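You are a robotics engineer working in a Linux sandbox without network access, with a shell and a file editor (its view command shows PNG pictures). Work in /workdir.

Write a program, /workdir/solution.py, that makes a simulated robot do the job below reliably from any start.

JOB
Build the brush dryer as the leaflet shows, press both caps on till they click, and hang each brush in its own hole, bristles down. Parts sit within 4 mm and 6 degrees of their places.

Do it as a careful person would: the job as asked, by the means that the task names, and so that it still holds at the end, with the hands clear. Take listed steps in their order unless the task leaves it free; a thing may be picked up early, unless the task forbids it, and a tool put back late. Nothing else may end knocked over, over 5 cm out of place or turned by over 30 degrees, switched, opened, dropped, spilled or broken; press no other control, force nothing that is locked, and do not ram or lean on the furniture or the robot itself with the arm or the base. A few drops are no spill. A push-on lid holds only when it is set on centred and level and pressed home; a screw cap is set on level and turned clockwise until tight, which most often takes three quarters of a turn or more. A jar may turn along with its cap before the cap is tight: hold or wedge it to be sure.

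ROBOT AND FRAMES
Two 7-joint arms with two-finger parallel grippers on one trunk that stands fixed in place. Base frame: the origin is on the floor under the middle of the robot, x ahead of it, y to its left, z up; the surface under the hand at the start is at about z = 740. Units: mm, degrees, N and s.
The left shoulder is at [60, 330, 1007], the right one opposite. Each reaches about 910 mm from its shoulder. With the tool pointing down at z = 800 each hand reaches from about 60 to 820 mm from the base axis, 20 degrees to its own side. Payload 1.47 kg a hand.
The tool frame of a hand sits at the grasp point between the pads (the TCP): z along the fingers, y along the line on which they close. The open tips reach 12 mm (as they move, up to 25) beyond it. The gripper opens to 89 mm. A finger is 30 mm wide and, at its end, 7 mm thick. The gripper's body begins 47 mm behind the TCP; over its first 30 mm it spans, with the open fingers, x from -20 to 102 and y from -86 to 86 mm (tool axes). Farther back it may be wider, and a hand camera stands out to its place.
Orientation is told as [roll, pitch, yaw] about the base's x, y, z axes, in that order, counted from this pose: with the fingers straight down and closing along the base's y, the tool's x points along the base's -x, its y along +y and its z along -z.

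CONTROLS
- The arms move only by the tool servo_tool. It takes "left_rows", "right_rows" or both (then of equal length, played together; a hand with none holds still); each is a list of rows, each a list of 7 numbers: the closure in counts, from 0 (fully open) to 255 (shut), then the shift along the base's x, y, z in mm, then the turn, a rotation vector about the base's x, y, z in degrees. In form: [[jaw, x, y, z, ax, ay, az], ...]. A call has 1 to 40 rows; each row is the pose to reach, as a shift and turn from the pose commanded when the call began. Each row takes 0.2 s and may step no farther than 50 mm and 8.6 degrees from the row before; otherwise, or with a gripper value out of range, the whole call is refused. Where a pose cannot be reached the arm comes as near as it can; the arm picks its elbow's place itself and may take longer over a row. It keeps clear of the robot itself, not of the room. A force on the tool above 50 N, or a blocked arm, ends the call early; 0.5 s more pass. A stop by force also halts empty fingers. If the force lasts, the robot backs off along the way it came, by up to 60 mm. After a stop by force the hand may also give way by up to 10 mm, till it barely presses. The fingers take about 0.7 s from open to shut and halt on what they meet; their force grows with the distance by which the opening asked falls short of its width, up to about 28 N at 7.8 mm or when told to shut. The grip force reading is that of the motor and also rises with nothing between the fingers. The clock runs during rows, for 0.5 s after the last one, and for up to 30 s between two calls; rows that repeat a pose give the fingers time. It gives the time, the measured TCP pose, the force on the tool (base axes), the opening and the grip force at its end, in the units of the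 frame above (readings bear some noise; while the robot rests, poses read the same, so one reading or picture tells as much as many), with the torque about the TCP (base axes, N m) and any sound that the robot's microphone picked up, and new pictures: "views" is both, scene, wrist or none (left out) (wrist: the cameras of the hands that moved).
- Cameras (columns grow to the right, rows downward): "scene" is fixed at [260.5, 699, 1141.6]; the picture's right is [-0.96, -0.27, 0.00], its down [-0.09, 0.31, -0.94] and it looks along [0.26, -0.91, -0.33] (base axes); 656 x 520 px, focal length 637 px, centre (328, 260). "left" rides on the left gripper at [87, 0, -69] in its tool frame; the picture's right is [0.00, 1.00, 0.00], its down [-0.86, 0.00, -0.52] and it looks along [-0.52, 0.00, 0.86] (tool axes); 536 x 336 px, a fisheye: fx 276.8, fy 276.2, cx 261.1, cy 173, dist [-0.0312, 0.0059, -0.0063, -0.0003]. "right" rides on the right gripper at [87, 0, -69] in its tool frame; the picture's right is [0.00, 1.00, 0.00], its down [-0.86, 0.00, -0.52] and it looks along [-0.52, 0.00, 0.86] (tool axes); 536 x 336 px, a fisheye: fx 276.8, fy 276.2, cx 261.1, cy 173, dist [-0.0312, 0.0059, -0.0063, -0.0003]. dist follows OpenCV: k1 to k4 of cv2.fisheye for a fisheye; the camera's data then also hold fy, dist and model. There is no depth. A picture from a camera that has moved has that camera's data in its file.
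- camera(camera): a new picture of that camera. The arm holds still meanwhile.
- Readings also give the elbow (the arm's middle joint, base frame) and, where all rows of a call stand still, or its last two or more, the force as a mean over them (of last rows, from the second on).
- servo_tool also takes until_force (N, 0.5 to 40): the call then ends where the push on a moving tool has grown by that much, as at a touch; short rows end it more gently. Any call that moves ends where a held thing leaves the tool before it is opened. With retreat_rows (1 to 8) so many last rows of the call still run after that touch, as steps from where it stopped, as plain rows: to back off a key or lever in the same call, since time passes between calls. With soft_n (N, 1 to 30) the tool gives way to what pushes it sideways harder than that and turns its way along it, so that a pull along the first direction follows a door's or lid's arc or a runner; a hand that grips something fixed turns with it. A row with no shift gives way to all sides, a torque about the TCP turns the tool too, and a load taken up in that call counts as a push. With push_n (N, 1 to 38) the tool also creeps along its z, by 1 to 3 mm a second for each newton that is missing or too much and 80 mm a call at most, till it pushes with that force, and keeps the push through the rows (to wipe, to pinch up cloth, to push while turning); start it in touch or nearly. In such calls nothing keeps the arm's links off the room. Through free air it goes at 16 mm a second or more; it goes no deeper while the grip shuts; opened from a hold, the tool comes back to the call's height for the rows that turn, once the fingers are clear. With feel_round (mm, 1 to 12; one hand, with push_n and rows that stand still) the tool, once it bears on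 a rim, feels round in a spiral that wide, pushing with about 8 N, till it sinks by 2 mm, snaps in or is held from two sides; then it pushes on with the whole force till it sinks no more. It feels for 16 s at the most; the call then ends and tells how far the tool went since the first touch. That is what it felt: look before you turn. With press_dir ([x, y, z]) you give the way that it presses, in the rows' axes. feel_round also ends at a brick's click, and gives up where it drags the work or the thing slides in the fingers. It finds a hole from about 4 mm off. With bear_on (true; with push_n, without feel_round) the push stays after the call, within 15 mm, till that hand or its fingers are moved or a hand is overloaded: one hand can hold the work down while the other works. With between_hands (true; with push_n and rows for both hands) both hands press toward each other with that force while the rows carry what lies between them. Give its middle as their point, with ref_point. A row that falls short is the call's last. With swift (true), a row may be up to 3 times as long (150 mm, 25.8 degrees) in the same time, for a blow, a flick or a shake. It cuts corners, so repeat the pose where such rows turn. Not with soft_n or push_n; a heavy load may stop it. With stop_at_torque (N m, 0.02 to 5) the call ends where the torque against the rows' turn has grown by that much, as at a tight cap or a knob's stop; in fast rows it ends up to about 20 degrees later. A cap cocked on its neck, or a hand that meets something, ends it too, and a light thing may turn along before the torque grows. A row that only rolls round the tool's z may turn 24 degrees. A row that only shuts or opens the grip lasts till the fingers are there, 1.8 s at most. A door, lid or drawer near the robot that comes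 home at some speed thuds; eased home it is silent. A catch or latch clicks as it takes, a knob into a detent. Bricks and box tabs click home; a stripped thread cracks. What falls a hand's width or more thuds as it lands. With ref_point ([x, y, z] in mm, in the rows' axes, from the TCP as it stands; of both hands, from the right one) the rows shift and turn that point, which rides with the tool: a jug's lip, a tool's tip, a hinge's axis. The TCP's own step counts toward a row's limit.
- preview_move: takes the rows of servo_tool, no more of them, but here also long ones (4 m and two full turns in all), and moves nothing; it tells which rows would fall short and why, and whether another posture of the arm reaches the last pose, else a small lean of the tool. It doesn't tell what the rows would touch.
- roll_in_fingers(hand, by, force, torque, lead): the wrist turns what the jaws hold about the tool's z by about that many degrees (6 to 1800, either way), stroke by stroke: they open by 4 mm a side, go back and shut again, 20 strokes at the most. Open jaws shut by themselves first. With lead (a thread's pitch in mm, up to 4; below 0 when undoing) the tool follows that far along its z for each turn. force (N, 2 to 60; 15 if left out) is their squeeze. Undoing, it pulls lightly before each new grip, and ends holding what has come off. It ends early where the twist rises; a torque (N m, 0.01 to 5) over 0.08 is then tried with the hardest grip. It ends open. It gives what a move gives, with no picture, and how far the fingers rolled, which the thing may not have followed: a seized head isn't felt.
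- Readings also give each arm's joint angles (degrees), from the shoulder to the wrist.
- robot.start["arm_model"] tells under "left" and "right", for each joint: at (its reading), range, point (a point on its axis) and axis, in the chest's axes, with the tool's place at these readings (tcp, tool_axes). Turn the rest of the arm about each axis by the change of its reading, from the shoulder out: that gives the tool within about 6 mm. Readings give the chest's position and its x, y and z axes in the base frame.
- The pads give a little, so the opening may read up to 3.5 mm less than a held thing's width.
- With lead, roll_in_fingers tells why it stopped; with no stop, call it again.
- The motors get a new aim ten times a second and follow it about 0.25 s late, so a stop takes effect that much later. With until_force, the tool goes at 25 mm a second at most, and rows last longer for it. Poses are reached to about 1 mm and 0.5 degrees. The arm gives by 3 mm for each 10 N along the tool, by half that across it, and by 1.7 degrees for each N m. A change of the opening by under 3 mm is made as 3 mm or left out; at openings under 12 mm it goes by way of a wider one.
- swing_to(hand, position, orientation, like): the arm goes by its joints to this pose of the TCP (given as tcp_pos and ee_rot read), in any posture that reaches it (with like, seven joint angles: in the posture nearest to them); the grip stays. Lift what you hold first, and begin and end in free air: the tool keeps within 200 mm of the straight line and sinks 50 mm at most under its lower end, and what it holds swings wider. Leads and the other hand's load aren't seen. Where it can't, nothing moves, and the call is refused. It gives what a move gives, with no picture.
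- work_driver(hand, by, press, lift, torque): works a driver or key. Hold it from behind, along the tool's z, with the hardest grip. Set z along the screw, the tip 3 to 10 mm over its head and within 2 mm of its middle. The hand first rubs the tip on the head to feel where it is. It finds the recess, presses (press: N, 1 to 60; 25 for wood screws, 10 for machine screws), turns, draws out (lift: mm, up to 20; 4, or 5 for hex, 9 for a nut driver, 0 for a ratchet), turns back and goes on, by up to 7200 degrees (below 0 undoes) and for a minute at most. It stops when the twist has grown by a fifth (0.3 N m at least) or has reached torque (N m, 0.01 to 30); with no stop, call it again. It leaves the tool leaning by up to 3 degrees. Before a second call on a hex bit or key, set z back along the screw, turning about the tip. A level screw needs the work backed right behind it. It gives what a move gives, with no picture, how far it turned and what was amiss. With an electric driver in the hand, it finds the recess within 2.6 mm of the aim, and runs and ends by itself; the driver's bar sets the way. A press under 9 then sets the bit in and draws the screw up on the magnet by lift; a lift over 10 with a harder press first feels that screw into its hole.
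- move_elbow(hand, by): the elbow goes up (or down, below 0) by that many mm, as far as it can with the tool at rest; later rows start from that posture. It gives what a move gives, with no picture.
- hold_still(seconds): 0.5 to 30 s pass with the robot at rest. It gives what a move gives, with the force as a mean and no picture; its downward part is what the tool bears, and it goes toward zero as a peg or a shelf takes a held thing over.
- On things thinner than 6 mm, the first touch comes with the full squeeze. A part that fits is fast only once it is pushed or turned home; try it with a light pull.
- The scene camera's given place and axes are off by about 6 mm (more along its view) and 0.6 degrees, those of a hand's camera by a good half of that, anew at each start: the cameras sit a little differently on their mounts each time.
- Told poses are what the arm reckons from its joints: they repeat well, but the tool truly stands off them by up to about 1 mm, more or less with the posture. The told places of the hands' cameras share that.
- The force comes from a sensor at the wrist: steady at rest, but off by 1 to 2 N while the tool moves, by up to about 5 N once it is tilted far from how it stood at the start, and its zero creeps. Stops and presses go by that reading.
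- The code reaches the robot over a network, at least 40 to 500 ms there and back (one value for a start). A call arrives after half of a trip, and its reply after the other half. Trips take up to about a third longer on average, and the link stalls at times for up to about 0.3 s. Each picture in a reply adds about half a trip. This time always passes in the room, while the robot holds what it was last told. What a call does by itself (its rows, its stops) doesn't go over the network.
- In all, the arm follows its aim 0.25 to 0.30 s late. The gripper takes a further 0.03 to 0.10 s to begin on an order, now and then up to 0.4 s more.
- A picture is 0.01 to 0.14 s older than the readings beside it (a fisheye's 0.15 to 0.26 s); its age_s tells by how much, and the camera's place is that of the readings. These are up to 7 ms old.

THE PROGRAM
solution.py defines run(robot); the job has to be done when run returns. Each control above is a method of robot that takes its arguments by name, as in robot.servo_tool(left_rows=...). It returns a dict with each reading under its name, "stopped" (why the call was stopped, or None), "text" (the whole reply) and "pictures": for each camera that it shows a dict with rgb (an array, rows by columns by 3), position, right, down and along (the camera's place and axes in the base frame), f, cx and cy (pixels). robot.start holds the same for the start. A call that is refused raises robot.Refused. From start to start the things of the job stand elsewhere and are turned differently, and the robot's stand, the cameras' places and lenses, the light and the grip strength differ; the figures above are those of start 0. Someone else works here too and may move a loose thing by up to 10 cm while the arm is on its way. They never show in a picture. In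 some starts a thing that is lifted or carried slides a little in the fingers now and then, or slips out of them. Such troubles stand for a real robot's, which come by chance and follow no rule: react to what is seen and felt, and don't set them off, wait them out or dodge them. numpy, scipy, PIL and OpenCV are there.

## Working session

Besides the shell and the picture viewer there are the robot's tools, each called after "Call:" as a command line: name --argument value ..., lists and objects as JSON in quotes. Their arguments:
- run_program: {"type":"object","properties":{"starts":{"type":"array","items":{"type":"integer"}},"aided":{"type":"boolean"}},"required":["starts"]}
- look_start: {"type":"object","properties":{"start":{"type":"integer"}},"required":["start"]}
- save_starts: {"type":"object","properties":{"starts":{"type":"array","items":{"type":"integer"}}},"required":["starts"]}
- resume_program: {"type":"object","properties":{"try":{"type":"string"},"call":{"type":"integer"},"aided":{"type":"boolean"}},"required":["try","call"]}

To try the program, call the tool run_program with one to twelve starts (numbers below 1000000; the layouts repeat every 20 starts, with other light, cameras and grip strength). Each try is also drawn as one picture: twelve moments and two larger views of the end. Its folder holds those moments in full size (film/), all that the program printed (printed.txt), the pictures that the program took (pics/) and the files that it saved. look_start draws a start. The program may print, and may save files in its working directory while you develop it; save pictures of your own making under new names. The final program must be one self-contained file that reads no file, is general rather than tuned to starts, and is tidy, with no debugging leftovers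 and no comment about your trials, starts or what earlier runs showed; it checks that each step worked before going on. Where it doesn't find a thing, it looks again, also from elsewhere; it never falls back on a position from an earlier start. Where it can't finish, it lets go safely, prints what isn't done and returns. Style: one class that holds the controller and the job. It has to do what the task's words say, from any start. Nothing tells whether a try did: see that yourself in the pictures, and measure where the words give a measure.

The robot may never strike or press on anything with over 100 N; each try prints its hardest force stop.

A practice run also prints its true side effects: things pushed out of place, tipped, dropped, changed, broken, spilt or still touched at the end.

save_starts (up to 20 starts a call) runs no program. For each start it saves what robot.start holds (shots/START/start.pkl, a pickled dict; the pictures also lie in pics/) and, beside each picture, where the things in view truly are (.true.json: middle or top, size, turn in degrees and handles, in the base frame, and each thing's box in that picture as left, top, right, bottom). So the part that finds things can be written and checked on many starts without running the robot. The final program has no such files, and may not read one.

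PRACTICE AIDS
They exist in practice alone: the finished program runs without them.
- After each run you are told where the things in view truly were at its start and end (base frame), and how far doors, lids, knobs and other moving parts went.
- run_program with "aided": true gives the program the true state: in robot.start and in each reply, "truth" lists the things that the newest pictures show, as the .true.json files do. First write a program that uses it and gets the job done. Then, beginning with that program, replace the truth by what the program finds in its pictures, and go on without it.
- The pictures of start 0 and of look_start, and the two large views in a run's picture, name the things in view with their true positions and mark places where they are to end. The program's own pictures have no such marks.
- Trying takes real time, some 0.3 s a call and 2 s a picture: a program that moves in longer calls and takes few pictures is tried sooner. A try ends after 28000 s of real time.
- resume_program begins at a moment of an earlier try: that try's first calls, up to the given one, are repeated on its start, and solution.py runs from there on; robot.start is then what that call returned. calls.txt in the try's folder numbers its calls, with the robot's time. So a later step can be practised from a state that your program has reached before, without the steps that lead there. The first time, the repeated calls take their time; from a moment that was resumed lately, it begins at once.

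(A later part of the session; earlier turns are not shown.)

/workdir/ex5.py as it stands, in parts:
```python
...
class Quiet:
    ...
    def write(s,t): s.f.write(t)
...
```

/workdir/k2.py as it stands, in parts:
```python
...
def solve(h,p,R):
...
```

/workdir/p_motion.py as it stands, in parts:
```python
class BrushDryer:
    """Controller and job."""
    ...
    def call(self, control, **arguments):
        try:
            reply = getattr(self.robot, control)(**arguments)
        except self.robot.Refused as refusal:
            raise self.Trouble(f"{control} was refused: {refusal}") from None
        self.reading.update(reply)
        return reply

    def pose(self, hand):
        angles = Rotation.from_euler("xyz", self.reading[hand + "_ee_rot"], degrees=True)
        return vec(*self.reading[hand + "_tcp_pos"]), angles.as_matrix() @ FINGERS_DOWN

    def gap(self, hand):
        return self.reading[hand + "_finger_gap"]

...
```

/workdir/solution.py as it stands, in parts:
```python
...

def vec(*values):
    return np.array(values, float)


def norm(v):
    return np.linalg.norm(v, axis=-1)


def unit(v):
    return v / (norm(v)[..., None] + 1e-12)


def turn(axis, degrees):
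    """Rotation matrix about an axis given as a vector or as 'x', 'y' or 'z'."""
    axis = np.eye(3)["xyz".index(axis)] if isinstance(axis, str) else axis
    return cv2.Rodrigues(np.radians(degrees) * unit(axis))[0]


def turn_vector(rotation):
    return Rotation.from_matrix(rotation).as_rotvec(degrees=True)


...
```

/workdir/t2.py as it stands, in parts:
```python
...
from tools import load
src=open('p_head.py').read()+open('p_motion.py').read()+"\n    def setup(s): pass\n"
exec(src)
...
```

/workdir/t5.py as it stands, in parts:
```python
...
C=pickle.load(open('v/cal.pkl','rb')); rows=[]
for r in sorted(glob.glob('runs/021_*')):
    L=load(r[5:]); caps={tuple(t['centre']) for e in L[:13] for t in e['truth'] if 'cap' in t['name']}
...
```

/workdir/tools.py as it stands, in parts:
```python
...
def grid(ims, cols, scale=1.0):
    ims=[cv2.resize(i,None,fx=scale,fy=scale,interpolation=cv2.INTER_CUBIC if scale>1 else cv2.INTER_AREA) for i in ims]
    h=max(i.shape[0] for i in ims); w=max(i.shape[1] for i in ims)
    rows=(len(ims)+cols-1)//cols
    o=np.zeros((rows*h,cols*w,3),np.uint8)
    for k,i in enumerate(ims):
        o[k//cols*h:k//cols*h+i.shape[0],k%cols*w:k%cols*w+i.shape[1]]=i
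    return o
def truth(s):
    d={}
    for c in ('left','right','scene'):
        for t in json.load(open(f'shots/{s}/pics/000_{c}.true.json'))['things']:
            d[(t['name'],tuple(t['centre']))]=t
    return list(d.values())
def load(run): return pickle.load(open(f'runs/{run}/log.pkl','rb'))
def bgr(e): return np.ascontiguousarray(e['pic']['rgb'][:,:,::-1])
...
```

View /workdir/v/a.png

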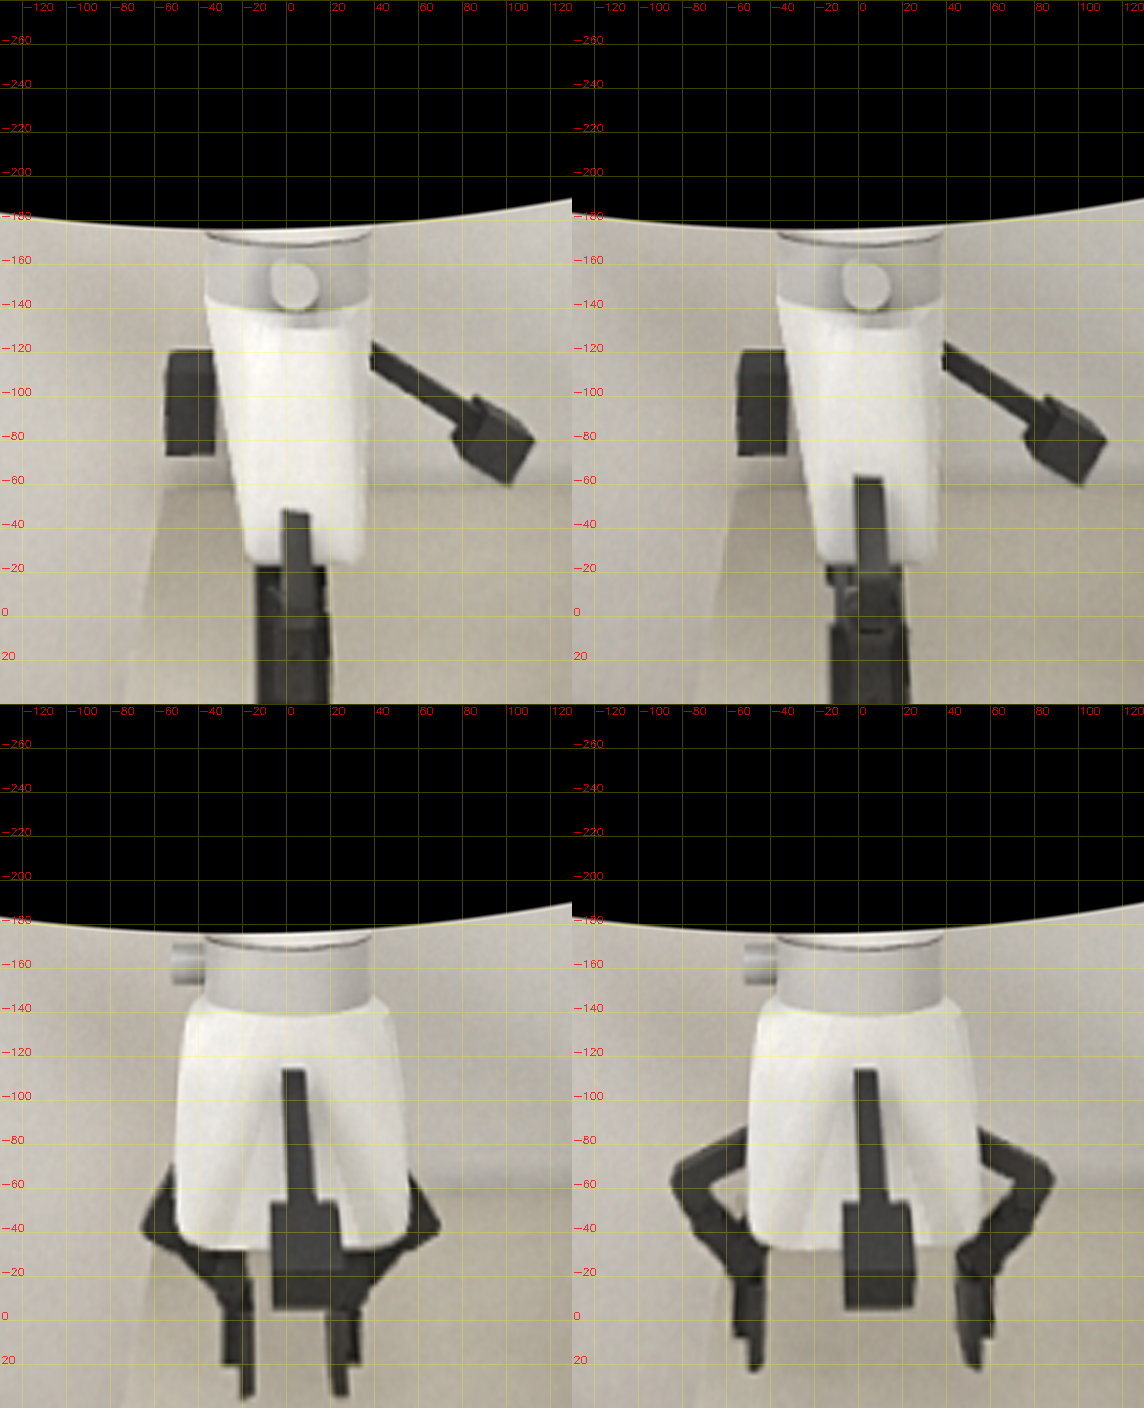

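```bash
cd /workdir
cat > t7.py <<'E'
from tools import *
import sys
L=load(sys.argv[1])
ims=[]
for tag in sys.argv[2:]:
    k=0
    if '#' in tag: tag,k=tag.split('#'); k=int(k)
    e=[e for e in L if e['tag']==tag][k]
    im=bgr(e); cv2.putText(im,tag,(5,15),0,.5,(0,0,255),1); ims.append(im)
cv2.imwrite('v/a.png',grid(ims,3,1))
E
python3 t7.py 021_start23 'socket look' 'post look' 'post above' 'pins look' 'rail look' 'rail above' 'pin look' 'cap look' 'cap above' 'black look' 'teal above' 'yellow seated'
```

```text
(no output)
```

View /workdir/v/a.png

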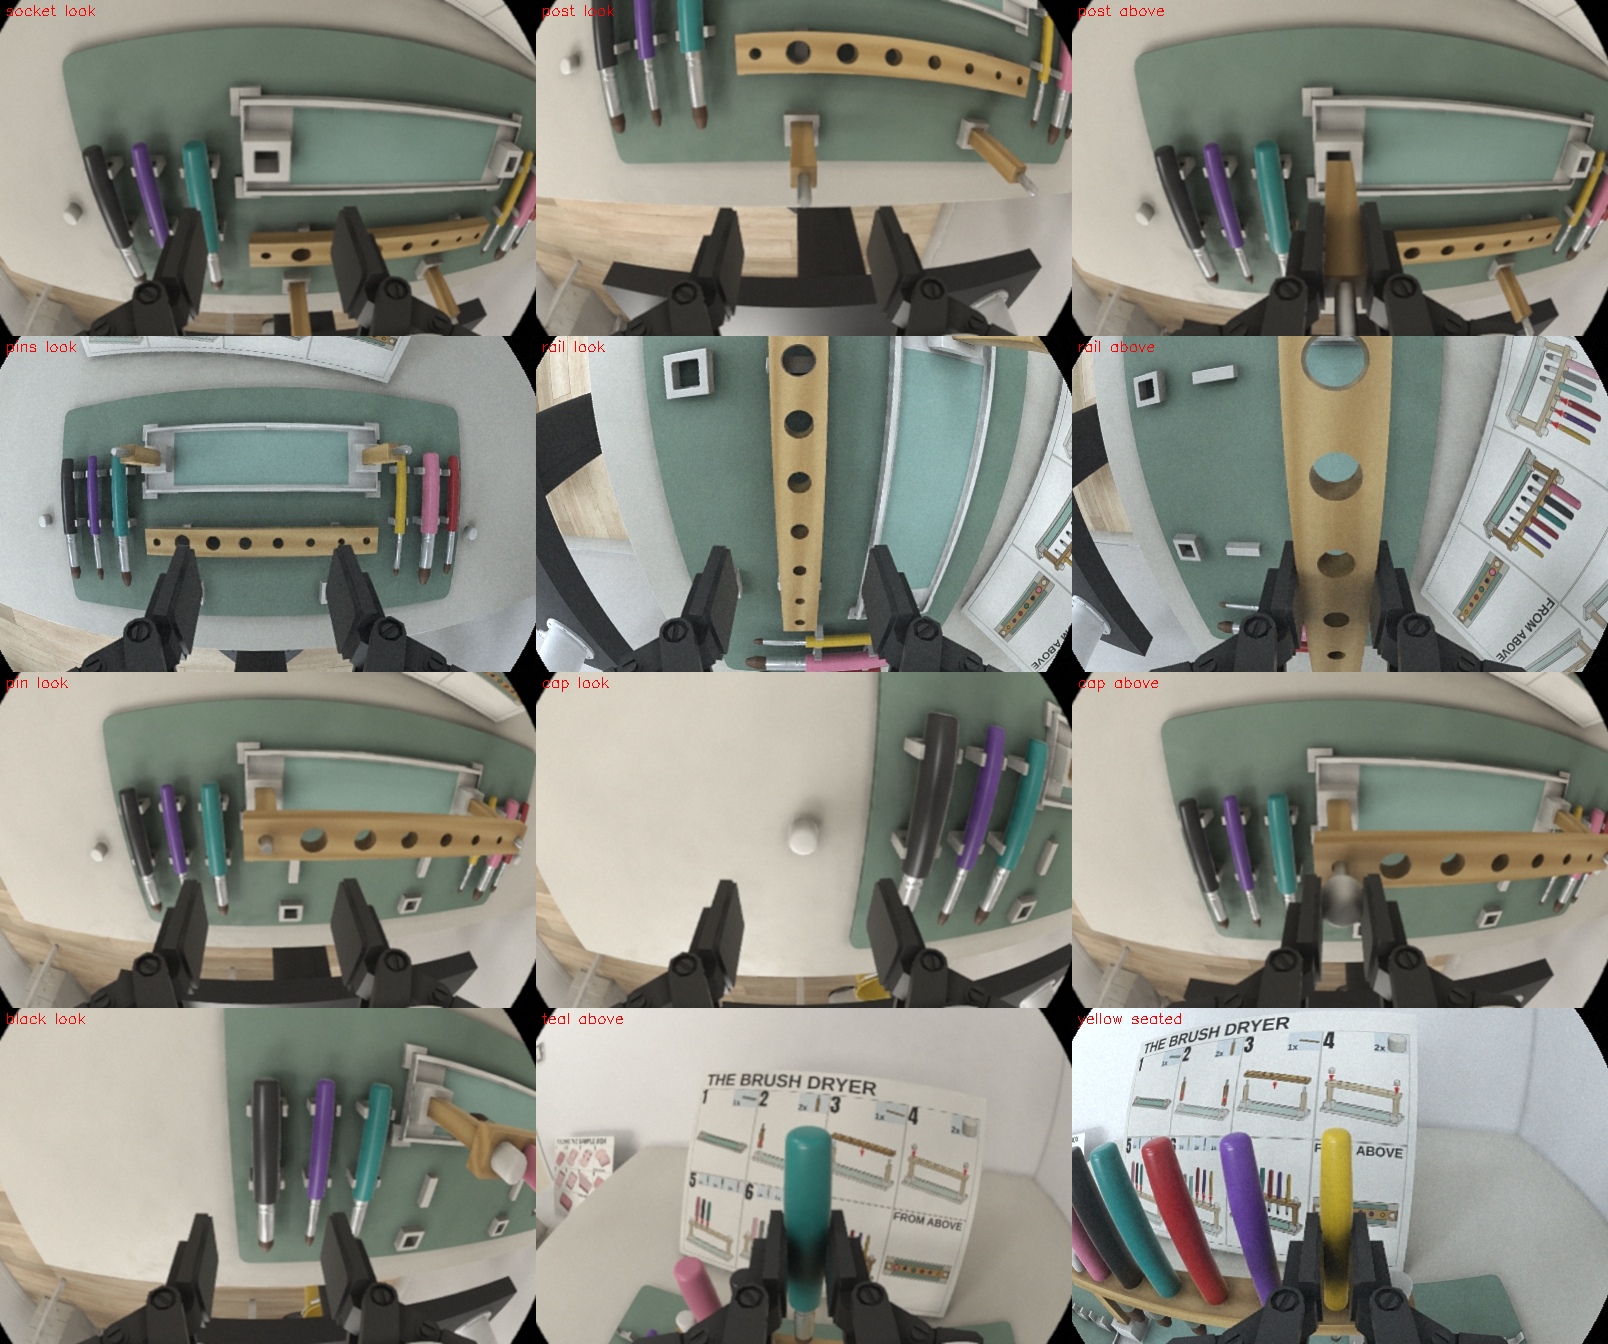

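```bash
cd /workdir && cat cal1.py | head -30 && python3 - <<'E'
from tools import *
L=load('021_start23')
e=[e for e in L if e['tag']=='teal above'][0]
print(e['pic'].keys(), {k:v for k,v in e['pic'].items() if k!='rgb'})
for t in L[0]['truth']: print(t)
print(e['truth'][:3])
for s in range(20):
    T=truth(s); b=[t for t in T if 'board' in t['name']][0]['centre']
    print(s,b[:2],[(t['centre'][0]-b[0],t['centre'][1]-b[1],t['centre'][2]) for t in T if 'cap' in t['name']])
E
```

```text
from tools import *
from scipy.optimize import least_squares
import sys,time
def V(*a): return np.array(a,float)
def rz(a): a=np.radians(a); return np.array([[np.cos(a),-np.sin(a),0],[np.sin(a),np.cos(a),0],[0,0,1]])
def seg(a,b,n,step=6):
    a,b=V(*a),V(*b); k=int(np.linalg.norm(b-a)/step)+1
    P=np.linspace(a,b,k); return np.hstack([P,np.tile(V(*n),(k,1))])
def ring(c,r,k=16):
    t=np.arange(k)/k*2*np.pi; N=np.c_[np.cos(t),np.sin(t),0*t]; return np.hstack([V(*c)+r*N,N])
def rect(c,a,b,trim,step,sg=1):
    x,y,z=c
    return np.vstack([seg((x+s*a,y-b+trim,z),(x+s*a,y+b-trim,z),(s*sg,0,0),step) for s in(1,-1)]+[seg((x-a+trim,y+s*b,z),(x+a-trim,y+s*b,z),(0,s*sg,0),step) for s in (1,-1)])
BOARD=rect((0,0,748),140,280,20,8)
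HOLES=[ring((-38,y,772),d/2) for y,d in zip((118,87.5,52.5,17.5,-17.5,-52.5,-87.5,-118),(8.6,17.5,15.5,13.5,11.5,9.5,7.5,8.6))]
SOCK=[rect((55,y,774),8.4,8.4,3,2) for y in (118,-118)]
RAIL=rect((-38,0,772),15,132,4,8,-1)
def measure(cam,img,P,N,reach):
    u=cam.proj(P); T=np.cross(N,[0,0,1.]); t=cam.proj(P+.1*T)-u; t/=np.linalg.norm(t,axis=1)[:,None]
    n=np.c_[t[:,1],-t[:,0]]; n*=np.sign(((cam.proj(P+.1*N)-u)*n).sum(1))[:,None]
    s=np.arange(-reach-1,reach+1.01,.25)
    m=(u[:,None]+s[None,:,None]*n[:,None]).astype(np.float32)
    pr=sum(cv2.remap(img,*(m+np.float32(k)*t[:,None].astype(np.float32)).transpose(2,0,1),cv2.INTER_CUBIC,borderValue=np.nan) for k in(-1,0,1))/3
    g=pr[:,4:]-pr[:,:-4]; ss=s[2:-2]
    ok=np.isfinite(g).all(1); g=np.nan_to_num(g)
    i=g[:,1:-1].argmax(1)+1; r=np.arange(len(P)); a,b,c=g[r,i-1],g[r,i],g[r,i+1]
    d=ss[i]+.25*.5*(a-c)/np.minimum(a-2*b+c,-1e-6)
    ok&=(b>=a)&(b>=c)&(b>.04*pr[r,i+2])
    return u+d[:,None]*n,n,ok,b
def red(e): return cv2.GaussianBlur(e['pic']['rgb'][:,:,0].astype(np.float32),(0,0),.7)
dict_keys(['position', 'right', 'down', 'along', 'f', 'cx', 'cy', 'fy', 'dist', 'model', 'age_s', 'rgb']) {'position': array([ 541.3,   -1.3, 1068.6]), 'right': array([ 0.1759, -0.9844, -0.0035]), 'down': array([-0.5288, -0.0915, -0.8438]), 'along': array([ 0.8303,  0.1503, -0.5367]), 'f': 276.8, 'cx': 261.1, 'cy': 173.0, 'fy': 276.2, 'dist': array([-0.0312,  0.0059, -0.0063, -0.0003]), 'model': 'fisheye', 'age_s': 0.19}
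{'name': 'brush rail', 'centre': [530.0, -5.0, 765.0], 'size': [264.0, 30.0, 14.0], 'yaw': -90.0, 'tilt': 0, 'foot_top_z': [758.0, 772.0]}
{'name': 'square post', 'centre': [464.0, 80.0, 802.0], 'size': [16.0, 16.0, 109.0], 'yaw': -90.0, 'tilt': 0, 'foot_top_z': [748.0, 857.0]}
{'name': 'square post', 'centre': [464.0, -90.0, 802.0], 'size': [16.0, 16.0, 109.0], 'yaw': -90.0, 'tilt': 0, 'foot_top_z': [748.0, 857.0]}
{'name': 'pink blush brush', 'centre': [550.0, -212.0, 769.0], 'size': [23.0, 23.0, 168.0], 'yaw': -90.0, 'tilt': 90, 'foot_top_z': [757.0, 782.0]}
{'name': 'black buffing brush', 'centre': [553.0, 246.0, 768.0], 'size': [21.0, 21.0, 162.0], 'yaw': -90.0, 'tilt': 90, 'foot_top_z': [757.0, 780.0]}
{'name': 'teal contour brush', 'centre': [552.0, 162.0, 767.0], 'size': [19.0, 19.0, 164.0], 'yaw': -90.0, 'tilt': 90, 'foot_top_z': [757.0, 778.0]}
{'name': 'red concealer brush', 'centre': [555.0, -254.0, 766.0], 'size': [17.0, 17.0, 159.0], 'yaw': -90.0, 'tilt': 90, 'foot_top_z': [757.0, 776.0]}
{'name': 'purple blending brush', 'centre': [554.0, 204.0, 765.0], 'size': [15.0, 15.0, 160.0], 'yaw': -90.0, 'tilt': 90, 'foot_top_z': [757.0, 774.0]}
{'name': 'yellow liner brush', 'centre': [558.0, -170.0, 764.0], 'size': [13.0, 13.0, 153.0], 'yaw': -90.0, 'tilt': 90, 'foot_top_z': [757.0, 772.0]}
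{'name': 'post cap', 'centre': [549.0, 318.0, 749.0], 'size': [19.0, 19.0, 17.0], 'yaw': -1.0, 'tilt': 0, 'foot_top_z': [740.0, 757.0]}
{'name': 'post cap', 'centre': [528.0, -311.0, 749.0], 'size': [19.0, 19.0, 17.0], 'yaw': -175.0, 'tilt': 0, 'foot_top_z': [740.0, 757.0]}
{'name': 'green work board', 'centre': [568.0, -5.0, 756.0], 'size': [560.0, 280.0, 31.0], 'yaw': -90.0, 'tilt': 0, 'foot_top_z': [740.0, 771.0]}
{'name': 'dryer foot', 'centre': [623.0, -5.0, 761.0], 'size': [270.0, 76.0, 26.0], 'yaw': -90.0, 'tilt': 0, 'foot_top_z': [748.0, 774.0]}
[{'name': 'brush rail', 'centre': [623.0, -5.0, 845.0], 'size': [264.0, 30.0, 14.0], 'yaw': -90.0, 'tilt': 0, 'foot_top_z': [838.0, 852.0]}, {'name': 'square post', 'centre': [623.0, 113.0, 808.0], 'size': [16.0, 16.0, 109.0], 'yaw': -90.0, 'tilt': 0, 'foot_top_z': [754.0, 863.0]}, {'name': 'square post', 'centre': [624.0, -123.0, 808.0], 'size': [16.0, 16.0, 109.0], 'yaw': -90.0, 'tilt': 0, 'foot_top_z': [754.0, 863.0]}]
0 [518.0, -55.0] [(-123.0, 206.0, 756.0), (-97.0, -132.0, 756.0)]
1 [468.0, -55.0] [(-179.0, -68.0, 749.0), (-186.0, -112.0, 749.0)]
2 [568.0, 45.0] [(-164.0, -169.0, 749.0), (-159.0, 199.0, 749.0)]
3 [568.0, -5.0] [(-19.0, 323.0, 749.0), (-40.0, -306.0, 749.0)]
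4 [468.0, -55.0] [(-123.0, -37.0, 756.0), (-164.0, 41.0, 749.0)]
5 [618.0, -105.0] [(-165.0, -148.0, 749.0), (-136.0, 171.0, 756.0)]
6 [518.0, 45.0] [(-38.0, 300.0, 749.0), (-102.0, -323.0, 749.0)]
7 [418.0, 95.0] [(-156.0, 15.0, 749.0), (-166.0, -52.0, 749.0)]
8 [518.0, -55.0] [(20.0, 313.0, 749.0), (-163.0, -120.0, 749.0)]
9 [568.0, 45.0] [(-158.0, 220.0, 749.0), (-121.0, -142.0, 756.0)]
10 [568.0, -5.0] [(-165.0, 140.0, 749.0), (-159.0, 96.0, 749.0)]
11 [468.0, -55.0] [(-13.0, 316.0, 749.0), (-168.0, 7.0, 749.0)]
12 [518.0, -55.0] [(-32.0, 358.0, 749.0), (-99.0, 29.0, 756.0)]
13 [518.0, 95.0] [(-167.0, 75.0, 749.0), (-170.0, -33.0, 749.0)]
14 [468.0, -55.0] [(-184.0, -23.0, 749.0), (-105.0, -124.0, 756.0)]
15 [468.0, -5.0] [(-88.0, -125.0, 756.0), (-75.0, -351.0, 749.0)]
16 [518.0, 45.0] [(-130.0, -173.0, 756.0), (-24.0, -345.0, 749.0)]
17 [468.0, -5.0] [(-169.0, -85.0, 749.0), (-86.0, 120.0, 756.0)]
18 [468.0, -5.0] [(-133.0, 218.0, 756.0), (-155.0, -202.0, 749.0)]
19 [568.0, 45.0] [(-159.0, 64.0, 749.0), (-54.0, -319.0, 749.0)]
```

```bash
cd /workdir && python3 - <<'E'
s=open('p_head.py').read()
i=s.index('def vec(')
head,rest=s[:i],s[i:]
open('p_util.py','w').write(rest)
E
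cat > p_head.py <<'E'
"""Builds the brush dryer (posts, rail, caps) and hangs the six brushes in it.

Lengths are in mm, angles in degrees. A pose is a pair (point, rotation matrix). A part's own
frame has z up as the part sits in the finished dryer.
"""
from itertools import product
from types import SimpleNamespace

import cv2
import numpy as np
from scipy.optimize import least_squares
from scipy.spatial.transform import Rotation

UP = np.array([0.0, 0.0, 1.0])
FINGERS_DOWN = np.diag([-1.0, 1.0, -1.0])
SIDE = {"left": 1, "right": -1}
FULL_GAP = 88.8

# The kit, in the frame of its work board (origin in the middle of the top, x away from the robot).
BOARD_THICKNESS = 8
FOOT_X, POST_Y, SOCKET_FLOOR, SOCKET_TOP = 55, 118, 6, 26
POST_LENGTH, PIN_LENGTH, RAIL_THICKNESS, HANDLE_LENGTH = 84, 25, 14, 98
BRUSHES = {  # handle diameter, length below the handle, y of the cradle, y of the hole
    "pink": (23, 70, -207, 87.5), "black": (21, 64, 251, 52.5), "teal": (19, 66, 167, 17.5),
    "red": (17, 61, -249, -17.5), "purple": (15, 62, 209, -52.5), "yellow": (13, 55, -165, -87.5)}

# For each material: its tint (log red/green, log blue/green, log brightness), and a mix of red,
# green and blue in which it outshines its surroundings.
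MATERIALS = {
    "board": ((-0.13, -0.10, -0.50), (-1, 0, 0)), "white": ((0.02, -0.03, 0.00), (1, 0, 0)),
    "wood": ((0.20, -0.35, -0.25), (1, 0, -1.2)), "pink": ((0.44, 0.15, -0.25), (1, -1.1, 0)),
    "black": ((0.02, 0.00, -1.15), (0, -1, 0)), "teal": ((-0.63, -0.02, -0.65), (-1.3, 0, 1)),
    "red": ((0.78, 0.04, -0.75), (1, -1.1, 0)), "purple": ((0.29, 0.54, -0.60), (0, -0.9, 1)),
    "yellow": ((0.18, -0.84, -0.45), (0, 0.9, -1))}


E
python3 - <<'E'
s=open('/workdir/p_util.py').read()
s+='''def compose(outer, inner):
    return outer[0] + outer[1] @ inner[0], outer[1] @ inner[1]


def invert(pose):
    return -pose[1].T @ pose[0], pose[1].T


def place(pose, points):
    return points @ pose[1].T + pose[0]


def nudge(pose, change, frame, pivot):
    """The pose shifted and turned (about its point `pivot`) by six numbers given in the axes `frame`."""
    rotation = cv2.Rodrigues(np.radians(frame @ change[3:]))[0] @ pose[1]
    return place(pose, pivot) + frame @ change[:3] - rotation @ pivot, rotation


def upright(x=0.0, y=0.0, z=0.0):
    return vec(x, y, z), np.eye(3)


def lattice(*ranges):
    return np.array(list(product(*ranges)), float)


def lathe(*profile, y=0.0):
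    """Points of a round body about z, from pairs of radius and height."""
    angles = np.arange(24) * np.pi / 12
    return np.array([(r * np.cos(a), y + r * np.sin(a), z) for r, z in profile for a in angles])


def piece(points, material=None, hole=False):
    """A convex piece of a thing whose outline shows in pictures. Without a material any edge will do."""
    return SimpleNamespace(points=points, material=material, hole=hole)


'''
open('/workdir/p_util.py','w').write(s)
E
cat > p_vision.py <<'E'

    # ------------------------------------------------------------------ pictures

    def view_of(self, camera, picture, gap=None):
        """A picture as linear light, with its camera's told pose and the pixels that show the room."""
        left, _, right = np.linalg.svd(np.array([picture["right"], picture["down"], picture["along"]], float).T)
        light = cv2.GaussianBlur((picture["rgb"] / np.float32(255)) ** 2.2, (0, 0), 0.7)
        view = SimpleNamespace(camera=camera, lens=picture, told=(vec(*picture["position"]), left @ right),
                               light=light * self.balance[camera], clear=np.ones(light.shape[:2], np.uint8))
        if camera in SIDE:
            rows, columns = np.indices(view.clear.shape)
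            view.clear[np.hypot(rows - picture["cy"], columns - picture["cx"]) > 1.02 * picture["f"]] = 0
            for corners in self.finger_blocks(self.gap(camera)):
                seen = self.pixels(view, place(self.pose(camera), corners))
                cv2.fillConvexPoly(view.clear, cv2.convexHull(np.int32(seen.round())), 0)
        view.clear = cv2.erode(view.clear, np.ones((5, 5)), borderValue=0)
        view.light /= np.percentile(view.light[view.clear > 0, 1], 85)
        return view

    def look(self, camera):
        return self.view_of(camera, self.call("camera", camera=camera)["pictures"][camera])

    def eye(self, view):
        return nudge(view.told, self.mount[view.camera], view.told[1], np.zeros(3))

    def pixels(self, view, points):
        x, y, z = np.moveaxis(place(invert(self.eye(view)), points), -1, 0)
        lens, off_axis = view.lens, np.hypot(x, y) + 1e-9
        if "dist" in lens:
            angle = np.minimum(np.arctan2(off_axis, z), 1.4)
            scale = angle * np.polyval([*lens["dist"][::-1], 1], angle ** 2) / off_axis
        else:
            scale = 1 / np.maximum(z, 1)
        return np.stack([lens["cx"] + lens["f"] * scale * x, lens["cy"] + lens.get("fy", lens["f"]) * scale * y], -1)

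    @staticmethod
    def sample(view, pixels):
        """The light at a table of pixels, and whether each of them shows the room."""
        pixels = pixels.astype(np.float32)
        return (cv2.remap(view.light, pixels, None, cv2.INTER_CUBIC).clip(0),
                cv2.remap(view.clear, pixels, None, cv2.INTER_NEAREST) > 0)

    @staticmethod
    def material_of(light):
        """Names the material nearest in tint, for each of these colours."""
        red, green, blue = np.moveaxis(np.log(light ** (1 / 2.2) + 0.04), -1, 0)
        tint = np.stack([red - green, blue - green, (red + green + blue) / 3], -1)
        tints = np.array([tint for tint, _ in MATERIALS.values()])
        return np.array(list(MATERIALS))[norm((tint[..., None, :] - tints) * (1, 1, 0.2)).argmin(-1)]

    def outline(self, view, shape, pose):
        """Points on a piece's outline as this view has it: in the thing's frame, as pixels, outward normals."""
        rays = shape.points - place(invert(pose), self.eye(view)[0])
        ahead = unit(unit(rays).mean(0))
        across = unit(np.cross(ahead, np.eye(3)[np.abs(ahead).argmin()]))
        flat = np.c_[rays @ across, rays @ np.cross(ahead, across)] / (rays @ ahead)[:, None]
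        order = cv2.convexHull(np.float32(1000 * flat), returnPoints=False).ravel()
        order = np.r_[order, order[0]]
        corners = shape.points[order]
        length = np.r_[0, np.cumsum(norm(np.diff(unit(rays[order]), axis=0)))] * view.lens["f"]
        stops = np.linspace(0, length[-1], int(np.clip(length[-1] / 3, 12, 200)), endpoint=False) + 0.5
        points, onward = (np.stack([np.interp(at, length, values) for values in corners.T], -1)
                          for at in (stops, stops + 0.1))
        pixels = self.pixels(view, place(pose, points))
        return points, pixels, unit(self.pixels(view, place(pose, onward)) - pixels)[:, ::-1] * (1, -1)

    def edges(self, view, shape, pose, reach):
        """Seeks a piece's edge within `reach` pixels of its outline. Also counts the outline's points in sight."""
        points, pixels, normals = self.outline(view, shape, pose)
        steps = np.arange(-reach - 3, reach + 3.1, 0.5)
        lines = pixels[:, None] + steps[:, None] * normals[:, None]
        along = normals[:, None, ::-1] * (1, -1)
        light, clear = self.sample(view, lines)
        light = (light + self.sample(view, lines + along)[0] + self.sample(view, lines - along)[0]) / 3
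        ink = light @ (vec(*MATERIALS[shape.material][1]) if shape.material else np.full(3, 1 / 3))
        fall = (ink[:, 4:-6] - ink[:, 6:-4]) * (-1 if shape.hole else 1)
        fall = fall if shape.material else np.abs(fall)
        good = clear[:, 5:-5] & (fall > 0.02 * light[:, 5:-5].max(-1) + 0.002)
        if shape.material not in (None, "white"):
            good &= self.material_of(light[:, 10:] if shape.hole else light[:, :-10]) == shape.material
        before, peak, after = fall[:, :-2], fall[:, 1:-1], fall[:, 2:]
        merit = peak * (good[:, 1:-1] & (peak >= before) & (peak >= after)) / (1 + (steps[6:-6] / reach) ** 2)
        best = np.arange(len(points)), merit.argmax(1)
        offset = steps[6:-6][best[1]] + (before - after)[best] / np.minimum(4 * (before + after - 2 * peak)[best], -1e-9)
        in_sight = clear[:, len(steps) // 2]
        found = in_sight & (merit[best] > 0)
        return SimpleNamespace(view=view, points=points[found], normals=normals[found], in_sight=in_sight.sum(),
                               pixels=(pixels + offset[:, None] * normals)[found])

    def fit(self, views, pieces, guess, slack, frame=np.eye(3), reach=8, calibrate=None):
        """Moves a model onto its edges in the views. Gives the pose and the share of its outline that matches.

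        `slack` tells how far the guess may be off: three shifts and three turns in the axes `frame`.
        With `calibrate`, the mount of that camera is fitted along with the pose.
        """
        pivot = np.vstack([shape.points for shape in pieces]).mean(0)
        spread = np.r_[slack, [5, 5, 8, 0.7, 0.7, 0.7] if calibrate else []]

        def posed(change):
            if calibrate:
                self.mount[calibrate] = change[6:] * spread[6:]
            return nudge(guess, change[:6] * spread[:6], frame, pivot)

        def misses(change):
            pose = posed(change)
            return np.concatenate([((self.pixels(view, place(pose, points)) - pixels) * normals).sum(1)
                                   for view, points, pixels, normals in marks])

        change = np.zeros(len(spread))
        for width in (reach, reach, max(reach // 2, 2), 3, 2):
            found = [[self.edges(view, shape, posed(change), width) for shape in pieces] for view in views]
            marks = [(view, *(np.vstack([getattr(edge, name) for edge in edges])
                              for name in ("points", "pixels", "normals"))) for view, edges in zip(views, found)]
            for _ in range(4):
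                miss = misses(change)
                slopes = np.stack([misses(change + 1e-3 * step) - miss for step in np.eye(len(change))], 1) / 1e-3
                weighted = slopes.T / (1 + (miss / (width / 4)) ** 2) / (1 + len(miss) / 60)
                change -= np.linalg.solve(weighted @ slopes + np.eye(len(change)), weighted @ miss + change)
        in_sight = sum(edge.in_sight for edges in found for edge in edges)
        return posed(change), (np.abs(misses(change)) < 1.2).sum() / max(in_sight, 20)

    @staticmethod
    def finger_blocks(gap):
        """Corners of the blocks that make up the two fingers, in the tool frame."""
        tip = np.interp(gap, (30, 44, 67, 89), (25, 23.7, 19.3, 12))
        blocks = [lattice((-11, 11), (0, 7), (0, -13)), lattice((-15, 15), (0, 13), (-13, -45)),
                  np.vstack([lattice((-17, 17), (0, 22), (-36, -75)), lattice((-8, 8), (50,), (-62, -80))])]
        return [(block + (0, gap / 2, tip)) * (1, side, 1) for block in blocks for side in (1, -1)]
E
cat > p_kit.py <<'E'

    # ------------------------------------------------------------------ the kit

    @staticmethod
    def models():
        """The pieces that show of the board, the foot and each kind of part, in their own frames."""
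        sides = (POST_Y, -POST_Y)
        holes = [(y, diameter - 5.5) for diameter, _, _, y in BRUSHES.values()] + [(y, 8.6) for y in sides]
        models = {
            "board": [piece(lattice((-140, 140), (-280, 280), (0, -BOARD_THICKNESS)), "board")],
            "foot": [piece(lattice((-8.4, 8.4), (y - 8.4, y + 8.4), (SOCKET_TOP,)), "white", hole=True) for y in sides],
            "post": [piece(lattice((-8, 8), (-8, 8), (12, POST_LENGTH)), "wood")],
            "rail": [piece(lattice((-15, 15), (-132, 132), (0, RAIL_THICKNESS)), "wood")]
            + [piece(lathe((diameter / 2, RAIL_THICKNESS), y=y), "wood", hole=True) for y, diameter in holes],
            "cap": [piece(lathe((9.5, 0), (9.5, 15), (8, 17)))]}
        for colour, (diameter, _, _, _) in BRUSHES.items():
            radius = diameter / 2
            models[colour] = [piece(lathe((0.8 * radius, 0), (radius, 3), (radius, 62), (0.85 * radius, 94),
                                          (0.55 * radius, HANDLE_LENGTH)), colour)]
        return models
E
cat > vt.py <<'E'
# offline harness for the vision code
from tools import load, grid, bgr, pickle
import glob,time,sys
exec(''.join(open(f).read() for f in ('p_head.py','p_util.py','p_motion.py','p_vision.py','p_kit.py')+tuple(globals().get('MORE',()))))
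np.set_printoptions(linewidth=200,suppress=True,precision=2)
def new():
    s=BrushDryer.__new__(BrushDryer); s.mount={c:np.zeros(6) for c in('left','right','scene')}; s.balance={c:np.ones(3,np.float32) for c in s.mount}; s.M=s.models(); return s
def V(s,e):
    s.reading=e['read'] or {h+k:v for h in SIDE for k,v in (('_finger_gap',88),('_tcp_pos',[0,0,0]),('_ee_rot',[0,0,0]))}
    v=s.view_of(e['cam'],e['pic']); v.e=e
    if e['cam'] in SIDE: v.tool=s.pose(e['cam'])
    return v
def draw(s,v,pieces,pose,k=3,box=None,reach=3):
    im=bgr(v.e).copy(); im[v.clear==0]=im[v.clear==0]*.7+np.array([60,0,0]); im=cv2.resize(im,None,fx=k,fy=k,interpolation=cv2.INTER_CUBIC); A=[]
    for p in pieces:
        _,u,n=s.outline(v,p,pose); A.append(u)
        for q in u: cv2.circle(im,tuple(np.int32(((q+.5)*k-.5).round()).tolist()),1,(0,0,255),-1)
        for q in s.edges(v,p,pose,reach).pixels: cv2.circle(im,tuple(np.int32(((q+.5)*k-.5).round()).tolist()),1,(0,255,0),-1)
    if box:
        A=np.vstack(A).clip(0,(536,336)); c=(A.min(0)+A.max(0))/2*k; return cv2.getRectSubPix(im,box,tuple(c.tolist()))
    return im
def T(e,name,p=None):
    c=[t for t in e['truth'] if name in t['name']]
    return (min(c,key=lambda t:norm(vec(*t['centre'])-p)) if p is not None else c[0]) if c else None
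RUNS=[r[5:] for r in sorted(glob.glob('runs/021_*'))]
def moved(pieces,pose): return [piece(place(pose,p.points),p.material,p.hole) for p in pieces]
E
cat > v1.py <<'E'
from vt import *
out={}
for r in RUNS:
    L=load(r); s=new(); b=vec(*T(L[0],'rail')['centre'])+(38,0,-17)
    P=s.M['board']+moved(s.M['foot'],upright(55))+moved(s.M['rail'],upright(-38,0,10))
    for h in SIDE:
        t=time.time(); W=[V(s,e) for e in L if e['cam']==h and e['tag']=='survey']
        g=(b+vec(8,-7,0),turn('z',1.5))
        g,q0=s.fit(W,s.M['board'],g,(20,20,.1,5,.01,.01),reach=24)
        g,q=s.fit(W,P,g,(5,5,.1,2,.01,.01)[:3]+(.01,.01,2),reach=6,calibrate=h)
        print(r[9:],h[0],g[0]-b,turn_vector(g[1])[2].round(2),s.mount[h],round(q0,2),round(q,2),round(time.time()-t,1))
        out[r,h]=g,s.mount[h].copy()
pickle.dump(out,open('v/cal2.pkl','wb'))
cv2.imwrite('v/a.png',grid([draw(s,w,P,g,2) for w in (W[0],W[1])],1))
E
sed -i 's/(20,20,.1,5,.01,.01)/(20,20,.1,.01,.01,5)/' v1.py; python3 v1.py
```

```text
20 l [ 0.72 -0.38 -0.02] -0.28 [ 1.35 -0.13 -3.14  0.11 -0.08 -0.09] 0.54 0.86 0.6
20 r [-0.84  1.94  0.01] 0.26 [ 1.08 -1.59  2.7  -0.24  0.21  0.24] 0.4 0.85 0.5
21 l [-0.69 -0.63 -0.01] -0.33 [ 3.36 -1.71  0.34  0.11 -0.07  0.35] 0.51 0.8 0.5
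21 r [-0.03 -0.79 -0.02] -0.0 [-0.5   1.39 -5.23 -0.21 -0.02  0.15] 0.37 0.87 0.5
23 l [ 0.47  0.93 -0.03] 0.05 [-3.39  1.79 -3.74 -0.23 -0.07  0.4 ] 0.35 0.85 0.5
23 r [ 2.16 -0.37  0.01] 0.03 [-0.7  -1.3  -0.68 -0.08 -0.12  0.26] 0.7 0.89 0.5
24 l [-0.83 -0.02 -0.02] -0.22 [-0.71  1.64 -2.05 -0.31 -0.4   0.04] 0.45 0.71 0.5
24 r [-0.17  1.42 -0.02] 0.02 [ 0.8  -0.02 -1.4  -0.25  0.02 -0.36] 0.54 0.84 0.5
26 l [ 0.96  0.71 -0.  ] 0.02 [ 2.29  2.21  2.71 -0.05 -0.2   0.08] 0.53 0.86 0.5
26 r [-0.28 -0.21  0.01] 0.18 [-1.75 -1.6   0.22 -0.15  0.11 -0.19] 0.66 0.88 0.5
27 l [-0.13 -0.44 -0.01] -0.3 [  3.19   1.67 -12.59  -0.27  -0.67   0.63] 0.28 0.86 0.5
27 r [-0.62 -0.49 -0.01] 0.01 [-1.3  -0.73 -2.    0.14  0.34  0.14] 0.55 0.86 0.5
28 l [-0.32 -0.21 -0.02] -0.04 [-0.35  2.47  0.23 -0.1   0.03 -0.03] 0.49 0.85 0.5
28 r [-0.57 -0.72 -0.02] -0.03 [-1.25 -0.26 -7.19 -0.27 -0.19  0.11] 0.38 0.87 0.5
29 l [-0.31 -0.47 -0.02] 0.07 [-0.1   1.97 -3.88  0.05 -0.27  0.45] 0.46 0.84 0.5
29 r [-1.07  0.   -0.02] 0.22 [ 1.6   0.73 -4.03 -0.39 -0.1   0.11] 0.37 0.88 0.5
30 l [-1.86  0.05  0.02] -0.22 [ 6.85 -0.61  2.16  0.13 -0.16 -0.19] 0.46 0.84 0.5
30 r [-1.26  1.89 -0.  ] 0.25 [-0.74 -2.45 -3.32 -0.37  0.47 -0.23] 0.45 0.87 0.5
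33 l [-1.39 -1.07  0.  ] 0.0 [ 0.72 -1.33 -0.56  0.35 -0.28  0.14] 0.47 0.86 0.5
33 r [-2.1   1.5   0.03] 0.15 [ 0.93 -2.95  4.5  -0.14 -0.14  0.08] 0.34 0.87 0.5
37 l [-0.2  -0.69 -0.02] -0.17 [-0.16  0.12 -2.27  0.15 -0.19 -0.07] 0.57 0.87 0.5
37 r [-1.41  2.08  0.01] 0.13 [ 3.21 -0.32 10.67 -0.08  0.27  0.04] 0.22 0.88 0.5
38 l [ 0.07 -0.4  -0.02] -0.11 [-1.85  1.28 -3.29  0.26 -0.33  0.02] 0.37 0.85 0.5
38 r [-1.33  0.66  0.02] 0.08 [ 0.9   1.55  3.91 -0.37  0.54  0.05] 0.38 0.84 0.5
```

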